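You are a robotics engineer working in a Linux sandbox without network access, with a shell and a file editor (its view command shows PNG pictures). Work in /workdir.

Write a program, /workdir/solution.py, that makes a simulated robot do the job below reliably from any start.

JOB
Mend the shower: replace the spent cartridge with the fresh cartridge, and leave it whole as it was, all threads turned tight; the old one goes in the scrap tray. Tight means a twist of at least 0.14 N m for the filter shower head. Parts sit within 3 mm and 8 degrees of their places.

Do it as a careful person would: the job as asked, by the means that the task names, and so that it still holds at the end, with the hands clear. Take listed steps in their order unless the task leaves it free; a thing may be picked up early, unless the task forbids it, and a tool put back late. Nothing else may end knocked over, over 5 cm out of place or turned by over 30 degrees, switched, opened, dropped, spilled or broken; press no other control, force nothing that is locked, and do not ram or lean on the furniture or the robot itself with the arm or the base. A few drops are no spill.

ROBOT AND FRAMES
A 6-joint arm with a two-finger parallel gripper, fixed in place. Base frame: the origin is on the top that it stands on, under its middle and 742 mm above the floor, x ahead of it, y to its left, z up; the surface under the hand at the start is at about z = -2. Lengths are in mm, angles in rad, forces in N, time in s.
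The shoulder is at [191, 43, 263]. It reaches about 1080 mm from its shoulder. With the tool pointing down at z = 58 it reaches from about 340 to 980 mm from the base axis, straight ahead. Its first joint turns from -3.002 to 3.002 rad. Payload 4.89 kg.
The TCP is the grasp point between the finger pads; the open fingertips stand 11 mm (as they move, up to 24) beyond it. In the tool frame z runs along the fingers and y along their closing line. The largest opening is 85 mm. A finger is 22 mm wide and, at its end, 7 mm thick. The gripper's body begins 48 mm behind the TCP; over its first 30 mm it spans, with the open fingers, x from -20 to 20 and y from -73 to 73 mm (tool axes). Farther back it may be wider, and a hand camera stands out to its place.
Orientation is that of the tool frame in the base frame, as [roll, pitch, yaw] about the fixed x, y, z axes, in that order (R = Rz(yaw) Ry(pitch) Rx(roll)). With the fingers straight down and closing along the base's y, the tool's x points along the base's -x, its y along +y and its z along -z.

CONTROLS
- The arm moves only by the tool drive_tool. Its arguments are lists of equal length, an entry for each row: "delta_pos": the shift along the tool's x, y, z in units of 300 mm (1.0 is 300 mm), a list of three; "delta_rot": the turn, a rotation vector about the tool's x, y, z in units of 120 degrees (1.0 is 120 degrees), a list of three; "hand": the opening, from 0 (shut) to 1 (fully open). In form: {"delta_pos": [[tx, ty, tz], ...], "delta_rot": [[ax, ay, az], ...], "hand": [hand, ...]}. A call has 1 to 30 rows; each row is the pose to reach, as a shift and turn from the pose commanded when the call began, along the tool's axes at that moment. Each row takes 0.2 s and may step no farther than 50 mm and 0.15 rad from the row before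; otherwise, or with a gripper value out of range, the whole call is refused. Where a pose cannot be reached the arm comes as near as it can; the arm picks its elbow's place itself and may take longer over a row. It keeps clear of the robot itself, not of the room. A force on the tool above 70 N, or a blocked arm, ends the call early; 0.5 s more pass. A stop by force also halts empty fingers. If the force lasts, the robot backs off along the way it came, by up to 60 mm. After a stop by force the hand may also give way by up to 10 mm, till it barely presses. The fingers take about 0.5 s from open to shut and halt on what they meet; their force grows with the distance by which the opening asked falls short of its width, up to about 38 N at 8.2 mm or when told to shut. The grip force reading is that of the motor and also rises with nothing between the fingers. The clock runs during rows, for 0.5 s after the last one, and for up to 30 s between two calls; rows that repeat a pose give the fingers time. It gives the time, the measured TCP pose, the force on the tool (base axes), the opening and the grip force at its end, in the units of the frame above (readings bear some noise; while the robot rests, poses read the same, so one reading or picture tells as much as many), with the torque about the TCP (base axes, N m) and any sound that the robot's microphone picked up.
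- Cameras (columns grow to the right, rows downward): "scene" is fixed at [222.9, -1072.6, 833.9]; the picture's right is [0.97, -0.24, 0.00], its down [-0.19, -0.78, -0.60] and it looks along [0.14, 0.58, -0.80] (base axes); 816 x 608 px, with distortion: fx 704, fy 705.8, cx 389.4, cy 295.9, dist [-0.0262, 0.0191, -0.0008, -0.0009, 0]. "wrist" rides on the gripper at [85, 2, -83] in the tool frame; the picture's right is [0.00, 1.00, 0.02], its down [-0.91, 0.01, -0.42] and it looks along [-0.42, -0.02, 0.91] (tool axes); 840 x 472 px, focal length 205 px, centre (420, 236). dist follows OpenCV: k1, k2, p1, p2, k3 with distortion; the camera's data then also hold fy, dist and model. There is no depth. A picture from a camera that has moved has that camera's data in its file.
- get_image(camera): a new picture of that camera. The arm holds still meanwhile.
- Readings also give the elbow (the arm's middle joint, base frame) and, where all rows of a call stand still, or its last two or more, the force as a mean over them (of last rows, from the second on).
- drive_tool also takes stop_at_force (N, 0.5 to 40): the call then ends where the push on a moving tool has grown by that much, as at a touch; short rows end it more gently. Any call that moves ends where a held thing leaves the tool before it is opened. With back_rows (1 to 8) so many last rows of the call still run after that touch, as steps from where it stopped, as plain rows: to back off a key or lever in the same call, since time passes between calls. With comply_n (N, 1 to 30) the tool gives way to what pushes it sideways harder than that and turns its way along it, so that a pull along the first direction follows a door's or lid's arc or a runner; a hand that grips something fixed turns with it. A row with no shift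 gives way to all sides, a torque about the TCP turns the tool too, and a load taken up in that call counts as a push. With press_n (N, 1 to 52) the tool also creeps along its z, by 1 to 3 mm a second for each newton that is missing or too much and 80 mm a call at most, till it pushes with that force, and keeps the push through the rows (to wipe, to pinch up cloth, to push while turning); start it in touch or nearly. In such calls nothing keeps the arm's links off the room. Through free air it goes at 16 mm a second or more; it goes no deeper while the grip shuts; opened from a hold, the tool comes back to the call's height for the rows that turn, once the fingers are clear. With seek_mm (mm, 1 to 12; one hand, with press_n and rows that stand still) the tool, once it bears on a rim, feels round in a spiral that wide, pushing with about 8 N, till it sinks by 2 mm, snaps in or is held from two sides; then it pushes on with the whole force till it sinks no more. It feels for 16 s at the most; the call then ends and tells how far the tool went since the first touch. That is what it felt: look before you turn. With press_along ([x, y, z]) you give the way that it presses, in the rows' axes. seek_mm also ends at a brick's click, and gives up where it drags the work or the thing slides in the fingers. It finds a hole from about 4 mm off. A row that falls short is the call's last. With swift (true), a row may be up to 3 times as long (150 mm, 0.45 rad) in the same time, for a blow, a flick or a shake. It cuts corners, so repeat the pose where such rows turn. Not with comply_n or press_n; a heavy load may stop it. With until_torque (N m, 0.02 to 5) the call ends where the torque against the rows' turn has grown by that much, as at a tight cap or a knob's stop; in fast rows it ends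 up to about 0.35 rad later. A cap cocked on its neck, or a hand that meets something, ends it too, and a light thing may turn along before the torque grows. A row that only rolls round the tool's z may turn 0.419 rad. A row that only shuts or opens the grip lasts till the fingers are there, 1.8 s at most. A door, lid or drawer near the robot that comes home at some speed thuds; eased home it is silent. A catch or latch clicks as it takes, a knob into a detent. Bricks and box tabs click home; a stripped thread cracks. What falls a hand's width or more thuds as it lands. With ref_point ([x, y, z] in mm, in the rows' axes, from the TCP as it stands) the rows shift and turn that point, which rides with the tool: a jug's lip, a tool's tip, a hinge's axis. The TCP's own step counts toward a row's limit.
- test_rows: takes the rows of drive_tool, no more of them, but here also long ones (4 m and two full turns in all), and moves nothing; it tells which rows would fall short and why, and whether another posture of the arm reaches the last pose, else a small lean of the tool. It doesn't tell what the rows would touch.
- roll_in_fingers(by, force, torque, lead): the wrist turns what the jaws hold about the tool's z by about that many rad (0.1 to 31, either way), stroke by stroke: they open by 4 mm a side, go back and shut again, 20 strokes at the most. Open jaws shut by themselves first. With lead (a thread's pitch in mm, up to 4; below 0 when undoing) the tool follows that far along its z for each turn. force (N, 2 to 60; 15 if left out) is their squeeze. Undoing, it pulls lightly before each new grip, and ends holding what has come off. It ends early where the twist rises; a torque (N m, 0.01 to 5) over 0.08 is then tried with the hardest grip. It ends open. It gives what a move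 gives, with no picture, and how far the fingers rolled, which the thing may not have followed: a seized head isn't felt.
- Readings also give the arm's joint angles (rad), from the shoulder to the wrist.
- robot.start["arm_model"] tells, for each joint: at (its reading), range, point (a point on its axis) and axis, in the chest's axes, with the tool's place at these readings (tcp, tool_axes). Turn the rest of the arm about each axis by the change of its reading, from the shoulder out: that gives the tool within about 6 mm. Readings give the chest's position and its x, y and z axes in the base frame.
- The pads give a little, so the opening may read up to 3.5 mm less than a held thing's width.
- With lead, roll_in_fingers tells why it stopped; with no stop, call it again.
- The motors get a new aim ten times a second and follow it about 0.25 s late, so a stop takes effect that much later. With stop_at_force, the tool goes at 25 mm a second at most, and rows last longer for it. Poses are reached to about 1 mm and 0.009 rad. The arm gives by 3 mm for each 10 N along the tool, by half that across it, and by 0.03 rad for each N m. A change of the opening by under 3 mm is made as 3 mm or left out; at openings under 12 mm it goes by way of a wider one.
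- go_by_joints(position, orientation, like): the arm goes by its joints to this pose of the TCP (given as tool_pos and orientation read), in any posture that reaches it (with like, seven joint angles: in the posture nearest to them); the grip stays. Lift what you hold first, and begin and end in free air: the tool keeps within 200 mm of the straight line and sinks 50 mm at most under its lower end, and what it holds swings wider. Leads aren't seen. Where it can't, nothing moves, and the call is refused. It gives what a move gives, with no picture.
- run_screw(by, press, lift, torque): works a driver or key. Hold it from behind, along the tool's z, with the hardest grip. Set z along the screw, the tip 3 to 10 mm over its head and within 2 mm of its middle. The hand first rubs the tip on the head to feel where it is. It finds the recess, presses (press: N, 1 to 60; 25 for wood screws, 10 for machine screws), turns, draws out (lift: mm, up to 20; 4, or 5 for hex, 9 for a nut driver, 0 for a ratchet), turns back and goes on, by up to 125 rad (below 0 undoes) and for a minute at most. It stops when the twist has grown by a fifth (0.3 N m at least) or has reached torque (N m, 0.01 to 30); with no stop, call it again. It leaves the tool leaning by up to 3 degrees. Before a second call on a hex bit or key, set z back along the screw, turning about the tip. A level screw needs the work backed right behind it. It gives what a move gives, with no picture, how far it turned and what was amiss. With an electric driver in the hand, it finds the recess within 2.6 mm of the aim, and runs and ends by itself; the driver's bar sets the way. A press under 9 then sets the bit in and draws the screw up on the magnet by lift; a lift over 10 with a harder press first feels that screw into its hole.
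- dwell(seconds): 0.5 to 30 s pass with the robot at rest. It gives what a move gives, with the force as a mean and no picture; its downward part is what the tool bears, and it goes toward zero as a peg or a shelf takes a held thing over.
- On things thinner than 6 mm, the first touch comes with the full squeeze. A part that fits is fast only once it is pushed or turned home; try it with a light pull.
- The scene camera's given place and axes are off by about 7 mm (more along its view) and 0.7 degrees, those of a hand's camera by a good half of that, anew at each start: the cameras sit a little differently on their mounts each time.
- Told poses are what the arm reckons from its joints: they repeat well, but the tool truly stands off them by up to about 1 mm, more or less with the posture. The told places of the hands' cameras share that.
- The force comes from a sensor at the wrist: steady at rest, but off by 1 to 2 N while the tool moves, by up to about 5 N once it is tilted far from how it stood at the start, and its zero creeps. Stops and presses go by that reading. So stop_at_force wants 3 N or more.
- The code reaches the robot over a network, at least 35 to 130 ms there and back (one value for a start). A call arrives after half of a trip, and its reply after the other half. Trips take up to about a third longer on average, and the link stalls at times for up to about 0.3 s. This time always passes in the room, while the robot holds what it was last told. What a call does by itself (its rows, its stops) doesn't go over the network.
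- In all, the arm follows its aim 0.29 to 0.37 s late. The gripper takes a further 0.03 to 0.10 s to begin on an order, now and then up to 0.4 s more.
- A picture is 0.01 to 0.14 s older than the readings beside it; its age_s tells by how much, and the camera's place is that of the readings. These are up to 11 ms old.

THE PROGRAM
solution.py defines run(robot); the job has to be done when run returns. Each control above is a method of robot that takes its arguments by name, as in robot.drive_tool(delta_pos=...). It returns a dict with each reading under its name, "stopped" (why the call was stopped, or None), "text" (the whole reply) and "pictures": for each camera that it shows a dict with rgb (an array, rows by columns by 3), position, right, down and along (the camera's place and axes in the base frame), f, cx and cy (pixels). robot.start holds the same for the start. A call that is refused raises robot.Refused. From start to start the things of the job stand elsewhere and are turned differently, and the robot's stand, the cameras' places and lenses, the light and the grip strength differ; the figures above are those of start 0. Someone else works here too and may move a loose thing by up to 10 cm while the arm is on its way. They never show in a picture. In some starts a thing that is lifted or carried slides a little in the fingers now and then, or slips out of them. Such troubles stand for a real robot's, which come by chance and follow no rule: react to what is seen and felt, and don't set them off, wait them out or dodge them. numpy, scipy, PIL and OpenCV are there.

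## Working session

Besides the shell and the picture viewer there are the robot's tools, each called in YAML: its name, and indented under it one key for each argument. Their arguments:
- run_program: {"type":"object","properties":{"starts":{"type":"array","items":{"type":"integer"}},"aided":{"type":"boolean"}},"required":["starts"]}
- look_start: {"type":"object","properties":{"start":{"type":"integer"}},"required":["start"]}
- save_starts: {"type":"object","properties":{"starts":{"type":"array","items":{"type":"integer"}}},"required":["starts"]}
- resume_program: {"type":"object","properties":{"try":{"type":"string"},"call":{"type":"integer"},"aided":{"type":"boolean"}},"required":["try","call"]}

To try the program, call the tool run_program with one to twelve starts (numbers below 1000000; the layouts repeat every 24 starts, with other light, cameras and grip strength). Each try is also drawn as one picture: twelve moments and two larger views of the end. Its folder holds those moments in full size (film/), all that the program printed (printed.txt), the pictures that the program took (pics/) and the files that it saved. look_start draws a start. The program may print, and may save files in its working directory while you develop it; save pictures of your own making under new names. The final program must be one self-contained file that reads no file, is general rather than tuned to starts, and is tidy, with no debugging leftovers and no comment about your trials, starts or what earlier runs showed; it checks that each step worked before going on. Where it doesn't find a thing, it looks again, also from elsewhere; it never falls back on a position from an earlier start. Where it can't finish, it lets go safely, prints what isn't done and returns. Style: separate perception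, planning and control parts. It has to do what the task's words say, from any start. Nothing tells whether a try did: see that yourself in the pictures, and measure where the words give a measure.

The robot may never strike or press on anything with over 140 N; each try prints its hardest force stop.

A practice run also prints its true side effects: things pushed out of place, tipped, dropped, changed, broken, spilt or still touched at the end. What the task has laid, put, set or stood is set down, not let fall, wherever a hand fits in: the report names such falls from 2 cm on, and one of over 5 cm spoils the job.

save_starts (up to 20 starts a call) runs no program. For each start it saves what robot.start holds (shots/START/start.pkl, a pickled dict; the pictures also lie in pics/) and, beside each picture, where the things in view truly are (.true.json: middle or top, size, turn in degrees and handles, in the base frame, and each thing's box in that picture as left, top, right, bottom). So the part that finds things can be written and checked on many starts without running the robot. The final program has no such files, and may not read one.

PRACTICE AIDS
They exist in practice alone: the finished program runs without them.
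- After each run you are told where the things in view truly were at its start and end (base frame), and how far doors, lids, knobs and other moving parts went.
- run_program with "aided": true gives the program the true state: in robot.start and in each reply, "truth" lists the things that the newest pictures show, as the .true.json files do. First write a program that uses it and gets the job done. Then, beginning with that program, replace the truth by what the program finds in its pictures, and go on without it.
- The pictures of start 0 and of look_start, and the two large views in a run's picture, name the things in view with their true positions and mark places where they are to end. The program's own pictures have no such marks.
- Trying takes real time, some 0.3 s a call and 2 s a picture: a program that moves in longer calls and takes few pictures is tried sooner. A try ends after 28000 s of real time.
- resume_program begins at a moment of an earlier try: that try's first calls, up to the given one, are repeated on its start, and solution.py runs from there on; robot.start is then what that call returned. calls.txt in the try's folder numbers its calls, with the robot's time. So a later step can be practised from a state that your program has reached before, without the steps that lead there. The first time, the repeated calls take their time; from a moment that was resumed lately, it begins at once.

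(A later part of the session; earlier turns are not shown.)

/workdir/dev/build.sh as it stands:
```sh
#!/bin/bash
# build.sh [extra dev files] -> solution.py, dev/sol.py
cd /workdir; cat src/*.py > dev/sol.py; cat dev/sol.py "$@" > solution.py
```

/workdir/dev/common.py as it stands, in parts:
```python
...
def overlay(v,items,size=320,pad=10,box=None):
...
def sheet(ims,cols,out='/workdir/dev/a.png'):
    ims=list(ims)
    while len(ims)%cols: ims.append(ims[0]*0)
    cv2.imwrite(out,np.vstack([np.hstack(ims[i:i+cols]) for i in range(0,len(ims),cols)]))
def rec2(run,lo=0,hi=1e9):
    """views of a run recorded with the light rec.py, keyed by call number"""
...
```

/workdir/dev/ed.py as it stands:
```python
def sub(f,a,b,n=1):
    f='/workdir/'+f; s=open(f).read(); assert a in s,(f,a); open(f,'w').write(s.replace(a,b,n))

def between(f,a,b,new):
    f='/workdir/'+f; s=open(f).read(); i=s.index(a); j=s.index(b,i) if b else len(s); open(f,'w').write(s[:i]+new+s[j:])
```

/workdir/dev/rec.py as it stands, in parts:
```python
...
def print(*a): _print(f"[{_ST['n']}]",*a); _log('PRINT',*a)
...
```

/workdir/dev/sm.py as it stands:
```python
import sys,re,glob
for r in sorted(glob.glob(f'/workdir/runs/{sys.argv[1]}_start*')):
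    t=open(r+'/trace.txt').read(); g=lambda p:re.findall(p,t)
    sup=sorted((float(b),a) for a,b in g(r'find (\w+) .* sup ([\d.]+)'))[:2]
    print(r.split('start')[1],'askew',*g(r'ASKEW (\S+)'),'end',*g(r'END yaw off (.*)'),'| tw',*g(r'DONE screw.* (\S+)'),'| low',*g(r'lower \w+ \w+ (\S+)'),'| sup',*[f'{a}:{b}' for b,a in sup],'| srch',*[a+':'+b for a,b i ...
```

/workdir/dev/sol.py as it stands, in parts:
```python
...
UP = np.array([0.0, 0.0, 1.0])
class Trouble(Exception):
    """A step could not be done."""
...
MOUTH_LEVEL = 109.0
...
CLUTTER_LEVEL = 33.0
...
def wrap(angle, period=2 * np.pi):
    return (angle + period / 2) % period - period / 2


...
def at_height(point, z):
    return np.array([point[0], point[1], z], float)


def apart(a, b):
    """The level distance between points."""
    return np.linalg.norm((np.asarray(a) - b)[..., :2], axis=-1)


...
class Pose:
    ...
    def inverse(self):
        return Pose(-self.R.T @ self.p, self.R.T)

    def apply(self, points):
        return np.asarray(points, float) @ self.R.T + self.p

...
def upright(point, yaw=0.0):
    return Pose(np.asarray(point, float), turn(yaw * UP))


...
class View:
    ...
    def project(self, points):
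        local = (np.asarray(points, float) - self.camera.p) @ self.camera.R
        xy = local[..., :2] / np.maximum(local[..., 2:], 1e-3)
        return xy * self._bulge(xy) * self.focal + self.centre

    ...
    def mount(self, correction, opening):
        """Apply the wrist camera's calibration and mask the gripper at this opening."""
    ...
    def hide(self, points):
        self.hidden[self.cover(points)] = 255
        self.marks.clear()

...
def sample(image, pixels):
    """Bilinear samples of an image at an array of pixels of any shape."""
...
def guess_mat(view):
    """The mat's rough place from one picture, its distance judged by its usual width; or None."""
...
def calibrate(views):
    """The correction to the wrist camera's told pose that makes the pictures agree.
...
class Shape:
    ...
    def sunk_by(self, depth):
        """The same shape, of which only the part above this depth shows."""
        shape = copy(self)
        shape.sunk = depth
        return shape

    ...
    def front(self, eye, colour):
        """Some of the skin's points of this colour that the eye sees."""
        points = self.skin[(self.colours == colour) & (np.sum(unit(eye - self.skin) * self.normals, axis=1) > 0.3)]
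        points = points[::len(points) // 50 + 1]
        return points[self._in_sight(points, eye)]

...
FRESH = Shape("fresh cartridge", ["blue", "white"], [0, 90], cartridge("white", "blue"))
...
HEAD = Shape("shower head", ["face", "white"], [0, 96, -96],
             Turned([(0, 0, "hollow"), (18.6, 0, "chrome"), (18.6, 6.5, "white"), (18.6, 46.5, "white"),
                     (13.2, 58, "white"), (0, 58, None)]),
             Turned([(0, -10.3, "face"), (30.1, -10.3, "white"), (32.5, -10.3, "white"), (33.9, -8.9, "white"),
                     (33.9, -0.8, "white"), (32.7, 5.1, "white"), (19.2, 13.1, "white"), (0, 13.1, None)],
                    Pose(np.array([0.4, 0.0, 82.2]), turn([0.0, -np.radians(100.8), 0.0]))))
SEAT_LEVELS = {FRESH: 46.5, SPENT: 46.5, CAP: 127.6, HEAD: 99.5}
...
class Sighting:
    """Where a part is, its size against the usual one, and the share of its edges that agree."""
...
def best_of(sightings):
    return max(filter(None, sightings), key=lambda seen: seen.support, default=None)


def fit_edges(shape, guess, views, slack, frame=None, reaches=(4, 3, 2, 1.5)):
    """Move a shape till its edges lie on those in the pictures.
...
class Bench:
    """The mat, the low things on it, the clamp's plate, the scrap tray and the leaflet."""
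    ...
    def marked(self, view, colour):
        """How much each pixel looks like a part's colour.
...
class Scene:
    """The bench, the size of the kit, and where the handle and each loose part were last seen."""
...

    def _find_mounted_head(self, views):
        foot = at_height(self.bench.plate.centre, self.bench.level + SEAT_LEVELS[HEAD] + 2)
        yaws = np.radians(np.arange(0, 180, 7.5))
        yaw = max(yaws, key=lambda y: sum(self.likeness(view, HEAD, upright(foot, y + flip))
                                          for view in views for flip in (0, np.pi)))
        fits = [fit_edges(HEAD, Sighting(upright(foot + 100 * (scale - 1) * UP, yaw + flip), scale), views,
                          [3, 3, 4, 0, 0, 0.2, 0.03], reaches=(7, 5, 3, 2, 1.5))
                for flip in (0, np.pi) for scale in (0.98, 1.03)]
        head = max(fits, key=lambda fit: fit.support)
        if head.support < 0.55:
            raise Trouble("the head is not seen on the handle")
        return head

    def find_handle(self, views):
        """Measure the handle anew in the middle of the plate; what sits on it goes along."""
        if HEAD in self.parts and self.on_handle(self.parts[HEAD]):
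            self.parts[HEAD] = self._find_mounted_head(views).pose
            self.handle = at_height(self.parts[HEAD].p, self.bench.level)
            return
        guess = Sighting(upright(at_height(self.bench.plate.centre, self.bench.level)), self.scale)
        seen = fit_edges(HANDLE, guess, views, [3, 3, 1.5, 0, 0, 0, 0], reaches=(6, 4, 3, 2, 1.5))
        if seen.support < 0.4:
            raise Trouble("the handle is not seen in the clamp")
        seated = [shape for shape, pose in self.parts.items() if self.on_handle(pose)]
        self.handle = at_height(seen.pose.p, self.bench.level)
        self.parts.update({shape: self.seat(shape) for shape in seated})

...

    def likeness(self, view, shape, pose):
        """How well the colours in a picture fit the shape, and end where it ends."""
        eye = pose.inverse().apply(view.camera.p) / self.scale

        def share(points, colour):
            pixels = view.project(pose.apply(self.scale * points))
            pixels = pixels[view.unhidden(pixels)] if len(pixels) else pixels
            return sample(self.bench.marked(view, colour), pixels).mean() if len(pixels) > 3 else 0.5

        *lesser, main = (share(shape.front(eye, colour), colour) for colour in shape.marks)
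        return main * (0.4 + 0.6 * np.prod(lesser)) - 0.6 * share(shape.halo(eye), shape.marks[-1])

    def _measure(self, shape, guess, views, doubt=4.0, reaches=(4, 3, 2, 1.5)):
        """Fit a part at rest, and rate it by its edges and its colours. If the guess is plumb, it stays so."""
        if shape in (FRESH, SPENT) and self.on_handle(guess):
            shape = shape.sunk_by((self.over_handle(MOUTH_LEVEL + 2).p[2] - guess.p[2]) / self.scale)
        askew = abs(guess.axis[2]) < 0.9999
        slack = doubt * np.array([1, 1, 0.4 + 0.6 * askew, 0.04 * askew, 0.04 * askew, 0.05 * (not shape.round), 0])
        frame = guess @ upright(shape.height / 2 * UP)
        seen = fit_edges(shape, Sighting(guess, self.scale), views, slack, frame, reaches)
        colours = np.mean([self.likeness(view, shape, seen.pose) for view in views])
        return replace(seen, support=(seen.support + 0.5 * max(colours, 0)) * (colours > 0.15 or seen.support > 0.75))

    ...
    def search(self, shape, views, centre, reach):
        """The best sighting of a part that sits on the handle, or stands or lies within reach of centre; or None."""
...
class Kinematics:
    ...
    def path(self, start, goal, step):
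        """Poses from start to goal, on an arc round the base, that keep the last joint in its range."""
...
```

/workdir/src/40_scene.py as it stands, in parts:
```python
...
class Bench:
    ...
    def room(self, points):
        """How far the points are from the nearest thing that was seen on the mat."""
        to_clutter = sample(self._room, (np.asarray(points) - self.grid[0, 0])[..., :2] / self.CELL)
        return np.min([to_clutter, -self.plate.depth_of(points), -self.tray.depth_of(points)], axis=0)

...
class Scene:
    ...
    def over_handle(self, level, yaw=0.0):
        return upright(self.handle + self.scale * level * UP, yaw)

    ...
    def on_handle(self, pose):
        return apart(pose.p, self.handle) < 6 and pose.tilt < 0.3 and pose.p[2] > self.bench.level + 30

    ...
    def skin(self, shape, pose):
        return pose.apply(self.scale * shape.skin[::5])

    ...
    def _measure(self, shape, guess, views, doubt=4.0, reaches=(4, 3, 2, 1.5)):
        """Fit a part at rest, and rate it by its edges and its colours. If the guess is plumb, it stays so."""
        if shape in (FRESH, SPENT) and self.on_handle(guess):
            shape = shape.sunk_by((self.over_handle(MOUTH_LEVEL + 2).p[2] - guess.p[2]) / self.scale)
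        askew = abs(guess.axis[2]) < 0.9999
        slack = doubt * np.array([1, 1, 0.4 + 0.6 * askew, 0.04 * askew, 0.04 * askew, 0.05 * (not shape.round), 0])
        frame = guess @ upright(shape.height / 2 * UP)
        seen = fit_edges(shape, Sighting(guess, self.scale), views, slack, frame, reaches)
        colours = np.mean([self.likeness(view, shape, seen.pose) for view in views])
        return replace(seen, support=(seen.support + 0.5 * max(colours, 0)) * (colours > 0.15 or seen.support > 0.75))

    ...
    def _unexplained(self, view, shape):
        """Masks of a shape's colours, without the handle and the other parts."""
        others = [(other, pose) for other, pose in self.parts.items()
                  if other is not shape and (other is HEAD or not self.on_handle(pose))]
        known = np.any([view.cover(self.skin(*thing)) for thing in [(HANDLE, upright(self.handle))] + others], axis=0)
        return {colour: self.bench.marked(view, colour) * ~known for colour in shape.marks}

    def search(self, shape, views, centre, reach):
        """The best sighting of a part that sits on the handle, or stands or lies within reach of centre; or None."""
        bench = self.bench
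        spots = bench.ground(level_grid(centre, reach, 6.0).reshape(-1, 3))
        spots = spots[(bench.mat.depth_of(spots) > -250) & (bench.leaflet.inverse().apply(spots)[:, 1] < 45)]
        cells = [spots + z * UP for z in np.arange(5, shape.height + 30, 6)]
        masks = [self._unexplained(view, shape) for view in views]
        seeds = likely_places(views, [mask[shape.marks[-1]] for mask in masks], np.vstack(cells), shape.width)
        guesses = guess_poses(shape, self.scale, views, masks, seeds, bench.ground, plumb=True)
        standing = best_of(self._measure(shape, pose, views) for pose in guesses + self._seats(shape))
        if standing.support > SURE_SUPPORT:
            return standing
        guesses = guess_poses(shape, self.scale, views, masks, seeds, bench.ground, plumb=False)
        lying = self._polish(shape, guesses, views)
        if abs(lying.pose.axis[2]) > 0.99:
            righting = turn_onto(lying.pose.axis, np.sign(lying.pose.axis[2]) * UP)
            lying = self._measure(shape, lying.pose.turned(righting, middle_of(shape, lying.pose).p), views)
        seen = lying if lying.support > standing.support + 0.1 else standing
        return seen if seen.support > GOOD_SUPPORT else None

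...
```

View /workdir/dev/a.png

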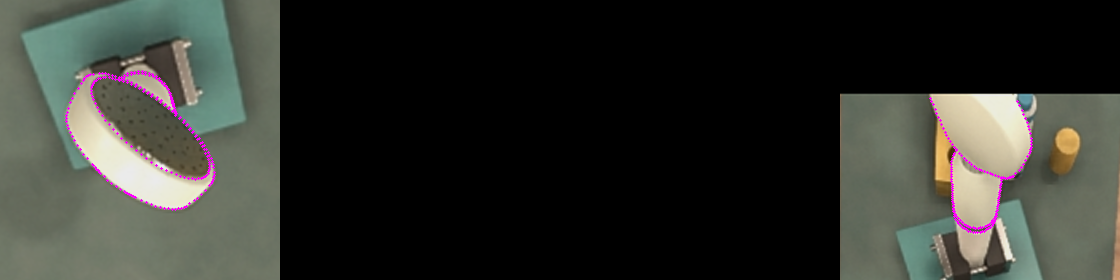

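```bash
cd /workdir && cat > dev/t39.py <<'E'
from common import *
import sol,sys
from sol import *
run=sys.argv[1]
V=rec2(run,0,int(sys.argv[2]))
sv=[v for v in V.values() if v.tag.endswith('survey/_pictures_from')][:12]
rough=guess_mat([v for v in V.values() if '_find_mat' in v.tag][1])
corr,pts=calibrate(sv); b=Bench([v.mount(corr,85) for v in sv],pts,rough); b=Bench(sv,pts,b.mat)
T={}
for v in sv: T.update(v.truth)
h=T['filter shower head']; print(h['yaw']-90,h['centre'],b.plate.centre,b.level)
s=Scene.__new__(Scene); s.bench=b; s.scale=1
foot=at_height(b.plate.centre,b.level+SEAT_LEVELS[HEAD]+2); views=sv[-4:]
print([(y,round(float(sum(s.likeness(v,HEAD,upright(foot,np.radians(y)+f)) for v in views for f in (0,np.pi))),1)) for y in range(0,180,15)])
ims=[]
f=[t for k,t in T.items() if 'fresh' in k][0]
for sh,pose,cols in ((HEAD,upright(foot,np.radians(h['yaw']-90)),('white','face')),(FRESH,upright(np.array(f['centre'])-45*UP),('white','blue'))):
  for v in views[:3]:
    ims.append(overlay(v,[(sh,Sighting(pose,1.03))],size=180,pad=20)); rgb=v.rgb
    v.rgb=(np.dstack([b.marked(v,cols[0]),b.marked(v,cols[0]),b.marked(v,cols[1])])*255).astype(np.uint8)
    ims.append(overlay(v,[(sh,Sighting(pose,1.03))],size=180,pad=20)); v.rgb=rgb
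    for c in sh.marks:
        P=sh.front(pose.inverse().apply(v.camera.p),c)
        if len(P): print(sh.name,c,np.percentile(sample(v.tone,v.project(pose.apply(1.03*P)))-b.tone,[20,50,80],axis=0).T.tolist().__repr__()[:0],np.percentile(sample(v.tone,v.project(pose.apply(1.03*P)))-b.tone,[20,50,80],axis=0).T.ravel())
sheet(ims,6)
E
python dev/t39.py 029_start39 33; sed -n 1,110p src/20_view.py
```

```text
71.0 [342.0, -354.0, 170.0] [ 341.76 -354.94   14.  ] 2.0012697439434532
[(0, 2.4), (15, 2.6), (30, 2.6), (45, 2.9), (60, 2.9), (75, 2.9), (90, 3.2), (105, 2.5), (120, 2.2), (135, 2.2), (150, 2.1), (165, 2.1)]
shower head white  [ 0.09  0.11  0.12 -0.03 -0.03 -0.    0.47  0.51  0.59]
shower head white  [ 0.08  0.11  0.12 -0.03 -0.01  0.    0.42  0.5   0.6 ]
shower head white  [ 0.06  0.1   0.11 -0.02 -0.01  0.01  0.53  0.6   0.69]
fresh cartridge blue  [-0.15  0.09  0.11 -0.03  0.01  0.17  0.27  0.53  0.61]
fresh cartridge white  [ 0.08  0.08  0.1  -0.02  0.01  0.01  0.55  0.63  0.64]
fresh cartridge blue  [-0.22 -0.06  0.    0.06  0.1   0.19 -0.49 -0.09  0.3 ]
fresh cartridge white  [ 0.11  0.14  0.16 -0.03 -0.01  0.02 -0.1   0.17  0.31]
fresh cartridge blue  [-0.33 -0.09 -0.04  0.08  0.12  0.2  -0.49 -0.05  0.21]
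fresh cartridge white  [ 0.1   0.13  0.13 -0.   -0.    0.04  0.04  0.26  0.36]
# ======================================================================================
# Perception
# ======================================================================================

class View:
    """A picture with its camera. tone holds log(R/G), log(B/G) and log(G) for each pixel."""

    def __init__(self, picture, tool=None):
        self.rgb = np.asarray(picture["rgb"])
        axes = np.column_stack([picture["right"], picture["down"], picture["along"]])
        self.told = Pose(np.array(picture["position"], float), turn(rotvec_of(axes)))
        self.camera = self.told
        self.tool = tool
        self.focal = np.array([picture["f"], picture.get("fy", picture["f"])], float)
        self.centre = np.array([picture["cx"], picture["cy"]], float) - 0.5
        self.radial = np.asarray(picture.get("dist", [0.0, 0.0]), float)[:2]
        self.smooth = cv2.GaussianBlur(self.rgb.astype(np.float32), (0, 0), 0.7)
        self.hidden = np.zeros(self.rgb.shape[:2], np.uint8)
        self.marks = {}
        log = np.log(self.smooth + 8)
        self.tone = np.dstack([log[..., 0] - log[..., 1], log[..., 2] - log[..., 1], log[..., 1]])

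    def _bulge(self, xy):
        r2 = np.sum(xy * xy, axis=-1, keepdims=True)
        return 1 + self.radial[0] * r2 + self.radial[1] * r2 * r2

    def project(self, points):
        local = (np.asarray(points, float) - self.camera.p) @ self.camera.R
        xy = local[..., :2] / np.maximum(local[..., 2:], 1e-3)
        return xy * self._bulge(xy) * self.focal + self.centre

    def local_rays(self, pixels):
        seen = (np.asarray(pixels, float) - self.centre) / self.focal
        xy = seen
        for _ in range(4):
            xy = seen / self._bulge(xy)
        return unit(np.concatenate([xy, np.ones_like(xy[..., :1])], axis=-1))

    def rays(self, pixels):
        return self.local_rays(pixels) @ self.camera.R.T

    def on_level(self, pixels, z):
        rays = self.rays(pixels)
        return self.camera.p + rays * (z - self.camera.p[2]) / np.minimum(rays[..., 2:], -1e-3)

    def shows(self, pixels, margin=2):
        size = np.array(self.rgb.shape[1::-1])
        return np.all((pixels >= margin) & (pixels <= size - 1 - margin), axis=-1)

    def unhidden(self, pixels):
        """Which pixels lie in the picture and are not masked."""
        return self.shows(pixels) & (sample(self.hidden, pixels) == 0)

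    def mount(self, correction, opening):
        """Apply the wrist camera's calibration and mask the gripper at this opening."""
        self.camera = self.told @ correction
        self.hidden[:] = 0
        tip, inner = finger_reach(opening), opening / 2
        for side in (-1, 1):
            pad = [(x, y, z) for x in (-12, 12) for y in (inner - 0.5, inner + 13) for z in (tip, tip - 40)]
            links = [(x, y, z) for x in (-20, 20) for y, z in
                     ((inner, tip - 38), (inner + 26, tip - 38), (80, -55), (80, -90), (0, -90), (0, -48))]
            for corners in (pad, links):
                self.hide(self.tool.apply(np.array(corners) * [1, side, 1]))
        return self

    def cover(self, points):
        """The pixels that the points span."""
        hull = cv2.convexHull(np.clip(self.project(points), -1e4, 1e4).astype(np.int32))
        return cv2.fillConvexPoly(np.zeros_like(self.hidden), hull, 1) > 0

    def hide(self, points):
        self.hidden[self.cover(points)] = 255
        self.marks.clear()

    def colour(self, name, mat_tone):
        """How much each pixel looks like a colour of the palette, from 0 to 1."""
        low, high = np.moveaxis(np.float32(PALETTE[name]), -1, 0)
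        tone = (self.tone - mat_tone.astype(np.float32))[:, :, None]
        outside = np.maximum(np.maximum(low - tone, tone - high), 0) / np.float32([0.05, 0.05, 0.2])
        mask = np.exp(-np.sum(outside ** 2, axis=-1).min(axis=-1)) * (self.hidden == 0)
        mask[[0, -1]] = mask[:, [0, -1]] = 0
        return mask


def sample(image, pixels):
    """Bilinear samples of an image at an array of pixels of any shape."""
    flat = np.clip(pixels, -1e4, 1e4).astype(np.float32).reshape(-1, 2)
    padded = np.resize(flat, (-(-len(flat) // 512), 512, 2))
    values = cv2.remap(image, padded, None, cv2.INTER_LINEAR, borderMode=cv2.BORDER_REPLICATE)
    values = values.reshape((-1,) + image.shape[2:])[:len(flat)]
    return values.reshape(pixels.shape[:-1] + image.shape[2:])


def grow(mask, pixels):
    kernel = cv2.getStructuringElement(cv2.MORPH_ELLIPSE, (2 * pixels + 1,) * 2)
    return cv2.dilate(mask.astype(np.uint8), kernel) > 0


def shrink(mask, pixels):
    return ~grow(~mask, pixels)


def blobs(mask, least_area):
    """The mask's connected parts, largest first."""
    _, labels, stats, _ = cv2.connectedComponentsWithStats(mask.astype(np.uint8), connectivity=4)
    areas = stats[1:, cv2.CC_STAT_AREA]
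    return [labels == i + 1 for i in np.argsort(-areas) if areas[i] >= least_area]
```

View /workdir/dev/a.png

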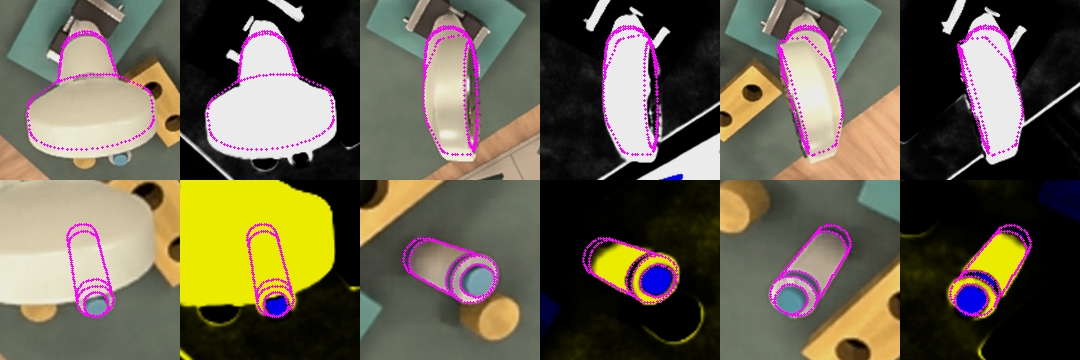

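```bash
cd /workdir && cat > /tmp/e1.py <<'E'
import sys; sys.path.insert(0,'dev')
from ed import *
between('src/40_scene.py','    def _find_mounted_head(self, views):','    def find_handle(self, views):','''    def _find_mounted_head(self, views):
        """The head over the middle of the plate, at any yaw and size; the likeliest guesses are fitted first."""
        ground = at_height(self.bench.plate.centre, self.bench.level + 2)
        guesses = [Sighting(upright(ground + scale * SEAT_LEVELS[HEAD] * UP, yaw), scale)
                   for scale in (0.98, 1.04) for yaw in np.radians(np.arange(0, 360, 15))]
        guesses.sort(key=lambda guess: -sum(self.likeness(view, HEAD, guess) for view in views))
        head = None
        for tried, guess in enumerate(guesses):
            head = best_of([head, fit_edges(HEAD, guess, views, [3, 3, 4, 0, 0, 0.2, 0.03], reaches=(7, 5, 3, 2, 1.5))])
            if tried > 6 and head.support > 0.8:
                break
        if head.support < 0.55:
            raise Trouble("the head is not seen on the handle")
        return head

''')
sub('src/40_scene.py','''    def likeness(self, view, shape, pose):
        """How well the colours in a picture fit the shape, and end where it ends."""
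        eye = pose.inverse().apply(view.camera.p) / self.scale
''','''    def likeness(self, view, shape, seen):
        """How well the colours in a picture fit a sighting of the shape, and end where it ends."""
        eye = seen.pose.inverse().apply(view.camera.p) / seen.scale
''')
sub('src/40_scene.py','pixels = view.project(pose.apply(self.scale * points))\n            pixels = pixels[','pixels = view.project(seen.pose.apply(seen.scale * points))\n            pixels = pixels[')
sub('src/40_scene.py','self.likeness(view, shape, seen.pose)','self.likeness(view, shape, seen)')
E
python /tmp/e1.py && cat dev/ed.py && grep -n "likeness" src/*.py && dev/build.sh && cat > dev/tsv.py <<'E'
from common import *
import sol,sys,time
from sol import *
for run in sys.argv[1:]:
    run=run.split('/')[-1]
    V=rec2(run,0,36)
    sv=[v for v in V.values() if v.tag.endswith('survey/_pictures_from')][:12]
    fm=[v for n,v in V.items() if '_find_mat' in v.tag and n<15]
    rough=guess_mat(fm[-1])
    corr,pts=calibrate(sv); b=Bench([v.mount(corr,85) for v in sv],pts,rough); b=Bench(sv,pts,b.mat)
    T={}
    for v in sv: T.update(v.truth)
    h=T['filter shower head']; f=[t for k,t in T.items() if 'fresh' in k][0]
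    t0=time.time(); s=Scene(b,sv[-4:]); t1=time.time()-t0; hd=s._find_mounted_head(sv[-4:])
    vs=sv[:4]+sv[-4:]
    r=s.search(FRESH,vs,b.mat.centre,b.mat.length/2)
    tp=upright(np.array(f['centre'])-43.5*s.scale*UP)
    print(run,'head %.2f s %.3f t %.0f dyaw %.1f lvl %.1f'%(hd.support,hd.scale,t1,np.degrees(wrap(hd.pose.yaw+np.pi/2-np.radians(h['yaw']))),(hd.pose.p[2]-b.level)/hd.scale),'fresh',r and '%.2f %.0f'%(r.support,apart(r.pose.p,tp.p)),'true %.2f'%s._measure(FRESH,tp,vs).support,np.array([s._measure(FRESH,tp,[v]).support for v in vs]).round(1),flush=True)
E
(python dev/tsv.py runs/029_start{39,38,47,25,36} > /tmp/o1 & python dev/tsv.py runs/029_start{40,43,46,48,50} > /tmp/o2; wait; cat /tmp/o1 /tmp/o2)
```

```text
def sub(f,a,b,n=1):
    f='/workdir/'+f; s=open(f).read(); assert a in s,(f,a); open(f,'w').write(s.replace(a,b,n))

def between(f,a,b,new):
    f='/workdir/'+f; s=open(f).read(); i=s.index(a); j=s.index(b,i) if b else len(s); open(f,'w').write(s[:i]+new+s[j:])
src/25_calib.py:20:        likeness = np.where(off_plane < 0.025 + 12 / span, descriptors[i] @ descriptors[j].T, 0)
src/25_calib.py:21:        own, partner = np.arange(len(likeness)), likeness.argmax(axis=1)
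src/25_calib.py:22:        second, best = np.partition(likeness, -2, axis=1)[:, -2:].T
src/25_calib.py:23:        good = (likeness.argmax(axis=0)[partner] == own) & (best > 0.9) & (1 - best < 0.6 * (1 - second))
src/40_scene.py:164:        guesses.sort(key=lambda guess: -sum(self.likeness(view, HEAD, guess) for view in views))
src/40_scene.py:208:    def likeness(self, view, shape, seen):
src/40_scene.py:228:        colours = np.mean([self.likeness(view, shape, seen) for view in views])
029_start39 head 0.83 s 1.044 t 1 dyaw -0.5 lvl 101.1 fresh None true 0.78 [0.  0.  1.2 0.  0.  1.1 1.1 1.4]
029_start38 head 0.89 s 1.014 t 1 dyaw 0.4 lvl 99.6 fresh None true 0.90 [0.8 1.  0.8 0.8 0.6 1.  1.  1.4]
029_start47 head 0.88 s 1.049 t 2 dyaw 0.4 lvl 98.1 fresh None true 0.79 [0.3 0.5 0.6 0.  0.9 1.  0.9 1.1]
029_start25 head 0.86 s 1.037 t 1 dyaw -0.1 lvl 99.7 fresh 1.13 1 true 1.13 [0.  1.3 1.2 0.  1.2 1.3 1.2 1.3]
029_start36 head 0.83 s 0.979 t 1 dyaw -0.6 lvl 98.2 fresh 1.16 0 true 1.16 [1.1 1.3 1.2 0.  1.2 1.2 1.3 0. ]
029_start40 head 0.88 s 1.036 t 1 dyaw 0.4 lvl 99.0 fresh 1.17 1 true 1.17 [1.2 1.3 1.2 0.  1.2 1.3 1.3 0. ]
029_start43 head 0.87 s 1.020 t 1 dyaw -0.1 lvl 98.2 fresh 1.17 1 true 1.17 [0.  1.3 1.2 1.3 1.2 1.2 1.2 1.4]
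029_start46 head 0.90 s 1.004 t 1 dyaw 0.2 lvl 97.8 fresh 1.26 1 true 1.25 [1.  1.3 1.2 1.4 1.2 1.3 1.2 1.4]
029_start48 head 0.86 s 1.004 t 1 dyaw 0.4 lvl 98.8 fresh 1.12 0 true 1.12 [1.1 1.2 1.1 1.1 0.1 1.2 1.2 0.9]
029_start50 head 0.91 s 1.030 t 2 dyaw 0.0 lvl 100.4 fresh 1.29 1 true 1.29 [1.3 1.3 1.2 1.2 1.3 1.3 1.3 1.3]
```

```bash
cd /workdir && cat > dev/t38.py <<'E'
from common import *
import sol,sys,time
from sol import *
ims=[]
for run,s in (('029_start38',1.014),('029_start47',1.049)):
    V=rec2(run,0,36)
    sv=[v for v in V.values() if v.tag.endswith('survey/_pictures_from')][:12]
    T={}
    for v in sv: T.update(v.truth)
    f=[t for k,t in T.items() if 'fresh' in k][0]; print(f)
    tp=upright(np.array(f['centre'])-43.5*s*UP)
    ims+=[overlay(v,[(FRESH,Sighting(tp,s))],size=170,pad=25) for v in sv[:2]+sv[-4:]]
sheet(ims,6)
E
python dev/t38.py; grep -n "fresh" runs/029_start47/trace.txt runs/029_start38/trace.txt | cut -c1-190 | head -40
```

```text
{'name': 'fresh cartridge', 'centre': [325.0, -241.0, 43.0], 'size': [23.0, 23.0, 89.0], 'yaw': -149.0, 'tilt': 0, 'foot_top_z': [-1.0, 87.0]}
{'name': 'fresh cartridge', 'centre': [343.0, -275.0, 51.0], 'size': [24.0, 24.0, 91.0], 'yaw': -21.0, 'tilt': 0, 'foot_top_z': [5.0, 97.0]}
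runs/029_start47/trace.txt:1:[30 57s]   search fresh cartridge 8 None
runs/029_start47/trace.txt:2:[40 110s]   search fresh cartridge 4 None
runs/029_start47/trace.txt:3:[50 153s]   search fresh cartridge 4 None
runs/029_start47/trace.txt:4:[60 193s]   search fresh cartridge 4 1.10 err [-0.2  0.3  0.1] tilt 0/0
runs/029_start47/trace.txt:26:[288 590s]   find fresh cartridge 2 [ 342.7 -274.6    5.4] moved [-0.1  0.1 -0.1] tilt 0 sup 0.92 err [-0.3  0.4  0. ] tilt 0/0
runs/029_start47/trace.txt:27:[294 600s]  picked fresh cartridge op 23.5/23.5 grip 0 34.8 lean 0 [ 0.8  0.  94.1] err [ 0.1 -0.   0. ] tilt 0/0
runs/029_start47/trace.txt:30:[309 633s]   search fresh cartridge 4 1.21 err [0.6 0.2 0.3] tilt 0/0
runs/029_start47/trace.txt:31:[313 644s]   find fresh cartridge 2 [ 342.5 -274.7    5.1] moved [-0.1  0.1 -0.6] tilt 0 sup 0.90 err [ 0.5  0.3 -0.3] tilt 0/0
runs/029_start47/trace.txt:32:[319 653s]  picked fresh cartridge op 23.5/23.5 grip 0 35.0 lean -0 [-0.1  0.  93.6] err [ 0.4  0.3 -0.3] tilt 0/0
runs/029_start47/trace.txt:33:[326 666s]   lower fresh cartridge None [ 0.3  0.1 -9.7] [0.3, -0.4, 0.1] err [-0.2  0.3 -0.2] tilt 0/1
runs/029_start47/trace.txt:34:[335 683s]   find fresh cartridge 2 [ 405.4 -423.2   54.6] moved [ 0.1  0.4 -0.7] tilt 0 sup 1.28 err [ 0.4 -0.2  0.2] tilt 0/0
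runs/029_start47/trace.txt:35:[335 683s] DONE insert_fresh_cartridge
runs/029_start38/trace.txt:1:[30 56s]   search fresh cartridge 8 0.90 err [-0.3 -0.1 -0.1] tilt 0/0
runs/029_start38/trace.txt:26:[235 450s]   find fresh cartridge 2 [ 324.5 -240.7   -1.5] moved [-0.3  0.4 -0.3] tilt 0 sup 1.19 err [-0.5  0.3 -0.4] tilt 0/0
runs/029_start38/trace.txt:27:[241 459s]  picked fresh cartridge op 23.2/22.7 grip 0 32.0 lean 0 [ 0.   0.  90.5] err [-0.4  0.3 -0.4] tilt 0/0
runs/029_start38/trace.txt:28:[246 469s]   lower fresh cartridge None [ -0.1   0.2 -10. ] [-0.8, 0.1, 0.3] err [ 0.   0.7 -0.4] tilt 0/0
runs/029_start38/trace.txt:29:[255 486s]   find fresh cartridge 2 [ 310.1 -371.2   46.4] moved [ 0.1  0.3 -0.7] tilt 0 sup 1.30 err [-0.9 -0.2 -0.5] tilt 0/0
runs/029_start38/trace.txt:30:[255 486s] DONE insert_fresh_cartridge
```

View /workdir/dev/a.png

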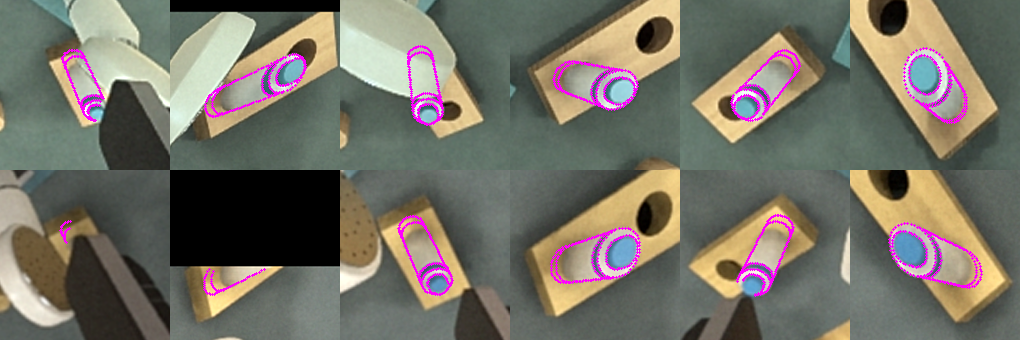

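```bash
cd /workdir && cat > /tmp/e1.py <<'E'
import sys; sys.path.insert(0,'dev')
from ed import *
sub('src/40_scene.py','''            shape = shape.sunk_by((self.over_handle(MOUTH_LEVEL + 2).p[2] - guess.p[2]) / self.scale)
''','''            shape = shape.sunk_by((self.over_handle(MOUTH_LEVEL + 2).p[2] - guess.p[2]) / self.scale)
        elif shape is FRESH and guess.tilt < 0.01 and self.bench.room(guess.p[None])[0] < 1:
            shape = shape.sunk_by(CLUTTER_LEVEL)
''')
sub('src/40_scene.py','''"""Fit a part at rest, and rate it by its edges and its colours. If the guess is plumb, it stays so."""''','''"""Fit a part at rest, and rate it by its edges and its colours. If the guess is plumb, it stays so.

        A cartridge's foot does not count where the handle or a stand may hide it.
        """''')
sub('src/40_scene.py','''        masks = [self._unexplained(view, shape) for view in views]
''','''        if shape is not HEAD and HEAD in self.parts:
            for view in views:
                view.hide(self.skin(HEAD, self.parts[HEAD]))
        masks = [self._unexplained(view, shape) for view in views]
''')
sub('src/40_scene.py','''        others = [(other, pose) for other, pose in self.parts.items()
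                  if other is not shape and (other is HEAD or not self.on_handle(pose))]
''','''        others = [(other, pose) for other, pose in self.parts.items() if other is not shape and not self.on_handle(pose)]
''')
E
python /tmp/e1.py && dev/build.sh && (python dev/tsv.py runs/029_start{39,38,47,25,36} runs/024_start{26,28,30}> /tmp/o1 & python dev/tsv.py runs/029_start{40,43,46,48,50} runs/024_start{31,32,33} > /tmp/o2; wait; cat /tmp/o1 /tmp/o2 | cut -c1-12,50-); grep -h "DONE screw\|ASKEW\|lower shower\|DONE unscrew" runs/029_start4[38]/trace.txt runs/024_start3[01]/trace.txt | cut -c1-330
```

```text
029_start39 01.1 fresh 1.09 0 true 1.08 [0.2 0.8 1.2 0.  0.8 1.1 1.1 1.4]
029_start38 .6 fresh 1.23 0 true 1.24 [1.1 1.4 1.2 1.3 1.1 1.2 1.2 1.5]
029_start47 .1 fresh 1.12 0 true 1.12 [0.  1.3 0.9 0.  1.2 1.3 1.2 1.3]
029_start25 9.7 fresh 1.16 1 true 1.16 [1.  1.3 1.2 0.  1.2 1.3 1.2 1.3]
029_start36 8.2 fresh 1.16 0 true 1.16 [1.1 1.3 1.2 0.  1.2 1.2 1.3 0. ]
024_start26 0.4 fresh 1.08 0 true 1.08 [1.  1.2 1.1 1.1 0.2 1.1 1.2 0.9]
024_start28 8.4 fresh 1.27 0 true 1.27 [1.2 1.3 1.3 0.  1.3 1.3 1.3 1.4]
024_start30 .6 fresh 1.13 1 true 1.13 [1.1 1.1 1.1 0.2 1.2 1.1 1.1 1.3]
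029_start40 .0 fresh 1.17 1 true 1.17 [1.2 1.3 1.2 0.  1.2 1.3 1.3 0. ]
029_start43 8.2 fresh 1.23 1 true 1.23 [1.1 1.3 1.2 1.3 1.2 1.2 1.2 1.4]
029_start46 .8 fresh 1.29 1 true 1.29 [1.3 1.3 1.2 1.4 1.2 1.3 1.2 1.4]
029_start48 .8 fresh 1.12 0 true 1.12 [1.1 1.2 1.1 1.1 0.1 1.2 1.2 0.9]
029_start50 0.4 fresh 1.29 1 true 1.29 [1.3 1.3 1.2 1.2 1.3 1.3 1.3 1.3]
024_start31 7.5 fresh 1.14 1 true 1.14 [1.1 1.2 1.1 1.1 1.1 1.2 1.2 1.2]
024_start32 8.9 fresh 1.17 1 true 1.17 [1.  1.2 1.2 0.8 1.2 1.2 1.2 1.2]
024_start33 .1 fresh 1.19 0 true 1.19 [0.8 1.2 1.2 0.  1.2 1.3 1.3 1.3]
[120 196s] DONE unscrew_head -5.1:0.0 -3.1:-0.04 -0.7:0.03 0.0 0.1 0.1 0.4 0.5 0.5 0.6 0.7 0.7 0.8 0.9 0.9 1.0 1.0 1.1 1.1 1.2 1.3 1.5 1.6 1.6 1.7 1.8 1.8 1.9 2.0 2.0 2.1 2.2 2.2 2.3 2.3 2.4 2.5 2.5 2.6 2.7 2.7 2.7 3.4 3.4 3.5 3.6 3.6 3.7 3.8 3.8 4.1 4.2 4.2 4.3 6.2 7.4 8.9 thread yaw 82 undone 16.6
[126 208s]   lower shower head -0.7 [-0.   0.  -0.7] [-0.1, 0.3, 0.0] err [-0.7 -0.3 -0.5] tilt 0/0 dyaw -0.6
[270 486s]   lower shower head 0.1 [-0.1 -0.4  0.1] [0.1, 0.0, 0.8] err [-0.9 -0.2 -0.2] tilt 0/0 dyaw -0.2
[330 584s] ASKEW -13.2
[383 673s]   lower shower head -0.1 [ 0.3 -1.1 -0.1] [0.2, -0.2, 0.5] err [-0.5  0.3 -0.4] tilt 0/0 dyaw -1.6
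[442 769s] ASKEW -17.6
[486 846s]   lower shower head -0.2 [ 0.5 -0.3 -0.2] [-0.1, -0.2, 0.3] err [-0.4 -0.5 -0.5] tilt 0/0 dyaw 0.5
[549 945s] ASKEW -16.3
[597 1028s]   lower shower head -2.1 [-0.   0.2 -2.1] [0.5, 1.1, -0.1] err [ 0.1 -0.4 -0.4] tilt 0/0 dyaw 0.2
[655 1112s] ASKEW -14.1
[655 1112s] DONE screw_head_on 4.3:0.02 3.1:0.03 3.1:0.02 3.2:0.04 1.6:0.05 1.5:-0.19! -0.01 0.19 0.2 0.2 0.2 0.19 0.21 0.22 0.22 0.21 0.22 0.21 0.22 0.24 0.24 0.24 0.25 0.25 0.24 0.24 0.25 0.25 0.25 0.25 0.58 -5.4:0.02 -3.1:-0.03 -3.1:-0.03 -3.1:-0.03 -0.3:0.0 2.8 2.9 2.9 3.0 3.1 3.1 3.2 4.2 5.9 7.4 8.8 4.2:0.03 3.1:0.05 3.1:0.
[117 210s] DONE unscrew_head -4.6:-0.04 -3.1:-0.01 -1.3:-0.02 97.8 97.9 98.0 98.0 98.1 98.2 98.2 98.3 98.4 98.4 98.5 98.5 98.6 98.0 98.0 98.1 98.2 98.3 98.3 98.4 98.4 98.6 98.6 98.7 98.8 98.8 98.9 99.0 99.0 99.1 99.1 99.2 99.3 99.4 99.5 99.8 99.8 99.9 0.0 0.0 0.1 0.2 0.2 0.5 0.6 0.6 1.8 3.3 5.2 thread yaw -87 undone 15.9
[123 222s]   lower shower head -2.6 [-0.   0.4 -2.6] [0.3, -1.1, 0.7] err [ 1.1  1.1 -2.5] tilt 0/2 dyaw -0.1
[286 551s]   lower shower head -3.4 [-0.3  0.  -3.4] [0.1, -0.5, 0.5] err [-0.3 -0.1 -1.4] tilt 0/0 dyaw 0.7
[354 669s] ASKEW -17.7
[435 797s]   lower shower head -2.5 [-0.1 -0.1 -2.5] [0.4, -1.4, -1.6] err [ 0.5 -0.1 -0.5] tilt 0/0 dyaw 0.2
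[500 910s] ASKEW -12.4
[552 1006s]   lower shower head -1.3 [-0.1  0.  -1.3] [0.4, -0.9, 1.1] err [-0.5  0.3 -1.3] tilt 0/3 dyaw -0.3
[623 1158s] ASKEW -14.2
[677 1258s]   lower shower head -3.1 [-0.2 -0.  -3.1] [0.4, 1.2, 1.0] err [-0.1 -0.1 -1.2] tilt 0/0 dyaw -0.3
[745 1368s] ASKEW -19.8
[745 1368s] DONE screw_head_on 4.2:0.04 3.2:0.01 3.1:0.01 3.1:0.02 1.1:0.02 1.7:0.01 0.4:0.04 1.7:0.01 1.5:-0.17! -0.02 0.15 0.16 0.14 0.17 0.16 0.18 0.17 0.19 0.2 0.21 0.21 0.21 0.21 0.23 0.22 0.22 0.25 0.23 0.24 0.24 0.24 0.23 0.25 0.25 0.24 0.24 0.26 0.56 -5.2:-0.05 -3.1:-0.05 -3.1:-0.03 -2.9:-0.04 99.4 99.4 99.4 99.5 99.5 99
[94 181s] DONE unscrew_head -5.2:-0.03 -3.1:-0.04 -0.6:-0.04 2.4 2.5 2.8 2.8 2.9 3.0 3.0 3.1 3.1 3.2 3.3 3.3 3.3 3.4 3.5 3.5 3.6 4.5 4.5 4.6 4.7 4.7 4.8 4.7 4.7 4.8 4.8 4.9 5.0 5.0 6.3 7.7 10.0 thread yaw 138 undone 13.6
[100 192s]   lower shower head -0.4 [ 0.2  0.2 -0.4] [-0.3, 0.0, 0.9] err [-0.2  0.3 -0.1] tilt 0/0 dyaw 0.7
[222 421s]   lower shower head -1.6 [-0.3  0.1 -1.6] [0.4, -0.4, -2.2] err [ 0.2 -0.4  0.8] tilt 0/0 dyaw -0.2
[278 518s] ASKEW -2.9
[278 518s] DONE screw_head_on 4.4:0.05 3.1:0.03 3.2:0.02 1.7:0.03 1.4:0.02 1.7:-0.12! 0.13 0.13 0.15 0.15 0.16 0.16 0.18 0.19 0.19 0.21 0.21 0.22 0.22 0.24 0.25 0.23 0.24 0.25 0.24 0.52
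[168 268s] DONE unscrew_head -4.0:-0.04 -3.2:-0.04 -1.9:-0.03 99.4 99.5 99.6 99.6 99.7 99.8 99.8 99.9 0.6 0.7 0.8 0.8 0.8 0.9 1.0 1.0 1.1 1.1 1.2 1.3 1.3 1.6 1.7 1.7 1.8 1.9 1.9 2.0 2.1 1.9 2.0 2.1 2.2 2.2 2.3 2.4 2.4 2.5 2.3 2.3 2.4 2.4 2.5 2.6 2.7 2.7 2.8 3.1 3.1 3.2 3.3 3.3 3.4 2.7 2.8 2.9 2.9 3.0 3.1 3.4 3.4 3.5 3.6 3.6 3.7 
[173 279s]   lower shower head -1.4 [-0.6 -0.6 -1.4] [-0.4, -0.2, 0.0] err [-0.8 -1.2 -0.3] tilt 0/0 dyaw 0.3
[291 517s]   lower shower head -0.8 [-0.   0.7 -0.8] [-3.1, 1.3, 0.4] err [ 0.  -0.8 -1.5] tilt 0/0 dyaw -0.8
[357 636s] ASKEW 3.6
[357 636s] DONE screw_head_on 2.4:0.03 3.1:0.02 3.1:0.04 3.1:0.03 3.1:0.04 3.2:0.03 3.1:0.02 0.3:0.02 1.7:-0.17! 0.15 0.16 0.17 0.18 0.19 0.2 0.22 0.22 0.23 0.25 0.25 0.25 0.24 0.24 0.24 0.38
```

```bash
cd /workdir; grep -n "THREAD_LEAD_IN =" runs/02[0-9]_start*/solution.py | awk -F'[_:]' '{print $1,$NF}' | sort | uniq -c; sed -n '/def screw_head_on/,/def _head_faces_right/p' runs/024_start30/solution.py | head -48; python dev/sm.py 024 | cut -d'|' -f1,2; python dev/sm.py 029 | cut -d'|' -f1,2; sed -n 268,278p runs/029_start43/calls.txt | cut -c1-220
```

```text
      1 runs/020 IN = np.radians(8)
      4 runs/021 IN = np.radians(8)
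      8 runs/022 IN = np.radians(8)
     12 runs/023 IN = np.radians(8)
     10 runs/024 IN = np.radians(3)
      1 runs/025 IN = np.radians(3)
      1 runs/026 IN = np.radians(3)
      1 runs/027 IN = np.radians(3)
      1 runs/028 IN = np.radians(3)
     10 runs/029 IN = np.radians(3)
    def screw_head_on(self):
        arm, hands, scene = self.arm, self.hands, self.scene
        if hands.load is None and scene.on_handle(hands.locate(HEAD)):
            self._drive_home(self._grip_mounted_head(1))
            return self._head_faces_right()
        seat = self._bring_to_handle(HEAD, [self.thread_yaw + THREAD_LEAD_IN], 47.0)
        if seat is None:
            return False
        start = seat.raised(9.0)
        height = hands.lower(start, 38.0, beyond=8.0, step=1.6)
        if height is not None and height > 5:
            arm.rest(press_n=5, seek_mm=4)
        if height is None or hands.height_over(start) > 5:
            self._back_off("the head did not come to sit on its thread")
        arm.rest(5, press_n=7)
        if abs(hands.load.lean) > 0.025:
            hands.release(start)
            return False
        load, hands.load = hands.load, None
        self._drive_home(load)
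        return self._head_faces_right()

    def _drive_home(self, load):
        """Turn the head on: briskly nearly as far as it was undone, then slowly, and in small steps once it binds."""
        arm, scene = self.arm, self.scene
        binding = 0
        for _ in range(150):
            scene.parts[HEAD] = arm.pose @ load.hold
            room = self._room_to_turn(1)
            if room < 0.1:
                load = self._grip_mounted_head(1)
            elif binding:
                arm.roll(0.018)
                binding -= 1
                if arm.twist > HOME_TWIST:
                    arm.rest()
                    if arm.twist > 1.5 * TIGHT_TWIST:
                        break
            else:
                angle, step = (min(room, self.undone - 1.2), 0.2) if self.undone > 1.4 else (room, 0.06)
                before = arm.wrist
                arm.roll(min(angle, 28 * step), step=step, press_n=5, until_torque=0.12)
                self.undone -= arm.wrist - before
                binding = 40 * bool(arm.stopped)
        else:
            raise Trouble("the head does not come tight")
        arm.set_opening(FULL_OPENING)
        arm.move(arm.pose.raised(70), step=15.0)
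25 askew end -81.0 | tw 
26 askew 1.7 end 2.0 | tw 0.87 
28 askew -13.6 1.6 end 2.0 | tw 0.82 
30 askew -2.9 end -3.0 | tw 0.52 
31 askew 3.6 end 3.0 | tw 0.38 
32 askew -6.2 -1.3 end -1.0 | tw 0.68 
33 askew -3.6 end -3.0 | tw 0.77 
34 askew -1.8 end -1.0 | tw 0.39 
41 askew -1.7 end -2.0 | tw 0.53 
42 askew 2.3 end 2.0 | tw 0.79 
25 askew end -61.0 | tw 
36 askew end -39.0 | tw 
38 askew -18.8 -17.8 -15.1 -19.5 end -18.0 | tw 0.59 
39 askew end 28.0 | tw 
40 askew -4.6 end -4.0 | tw 0.38 
43 askew -13.2 -17.6 -16.3 -14.1 end -13.0 | tw 0.51 
46 askew end 46.0 | tw 
47 askew -19.0 -17.6 -13.8 -65.2 end -65.0 | tw 0.49 
48 askew -17.7 -12.4 -14.2 -19.8 end -20.0 | tw 0.55 
50 askew 5.2 end 5.0 | tw 0.55 
268 484.6 s drive_tool
269 486.3 s drive_tool
270 488.1 s drive_tool
271 490.7 s drive_tool
272 495.2 s drive_tool
273 496.5 s drive_tool
274 502.3 s drive_tool
275 504.1 s drive_tool
276 506.4 s drive_tool
277 507.6 s drive_tool
278 508.8 s drive_tool
```

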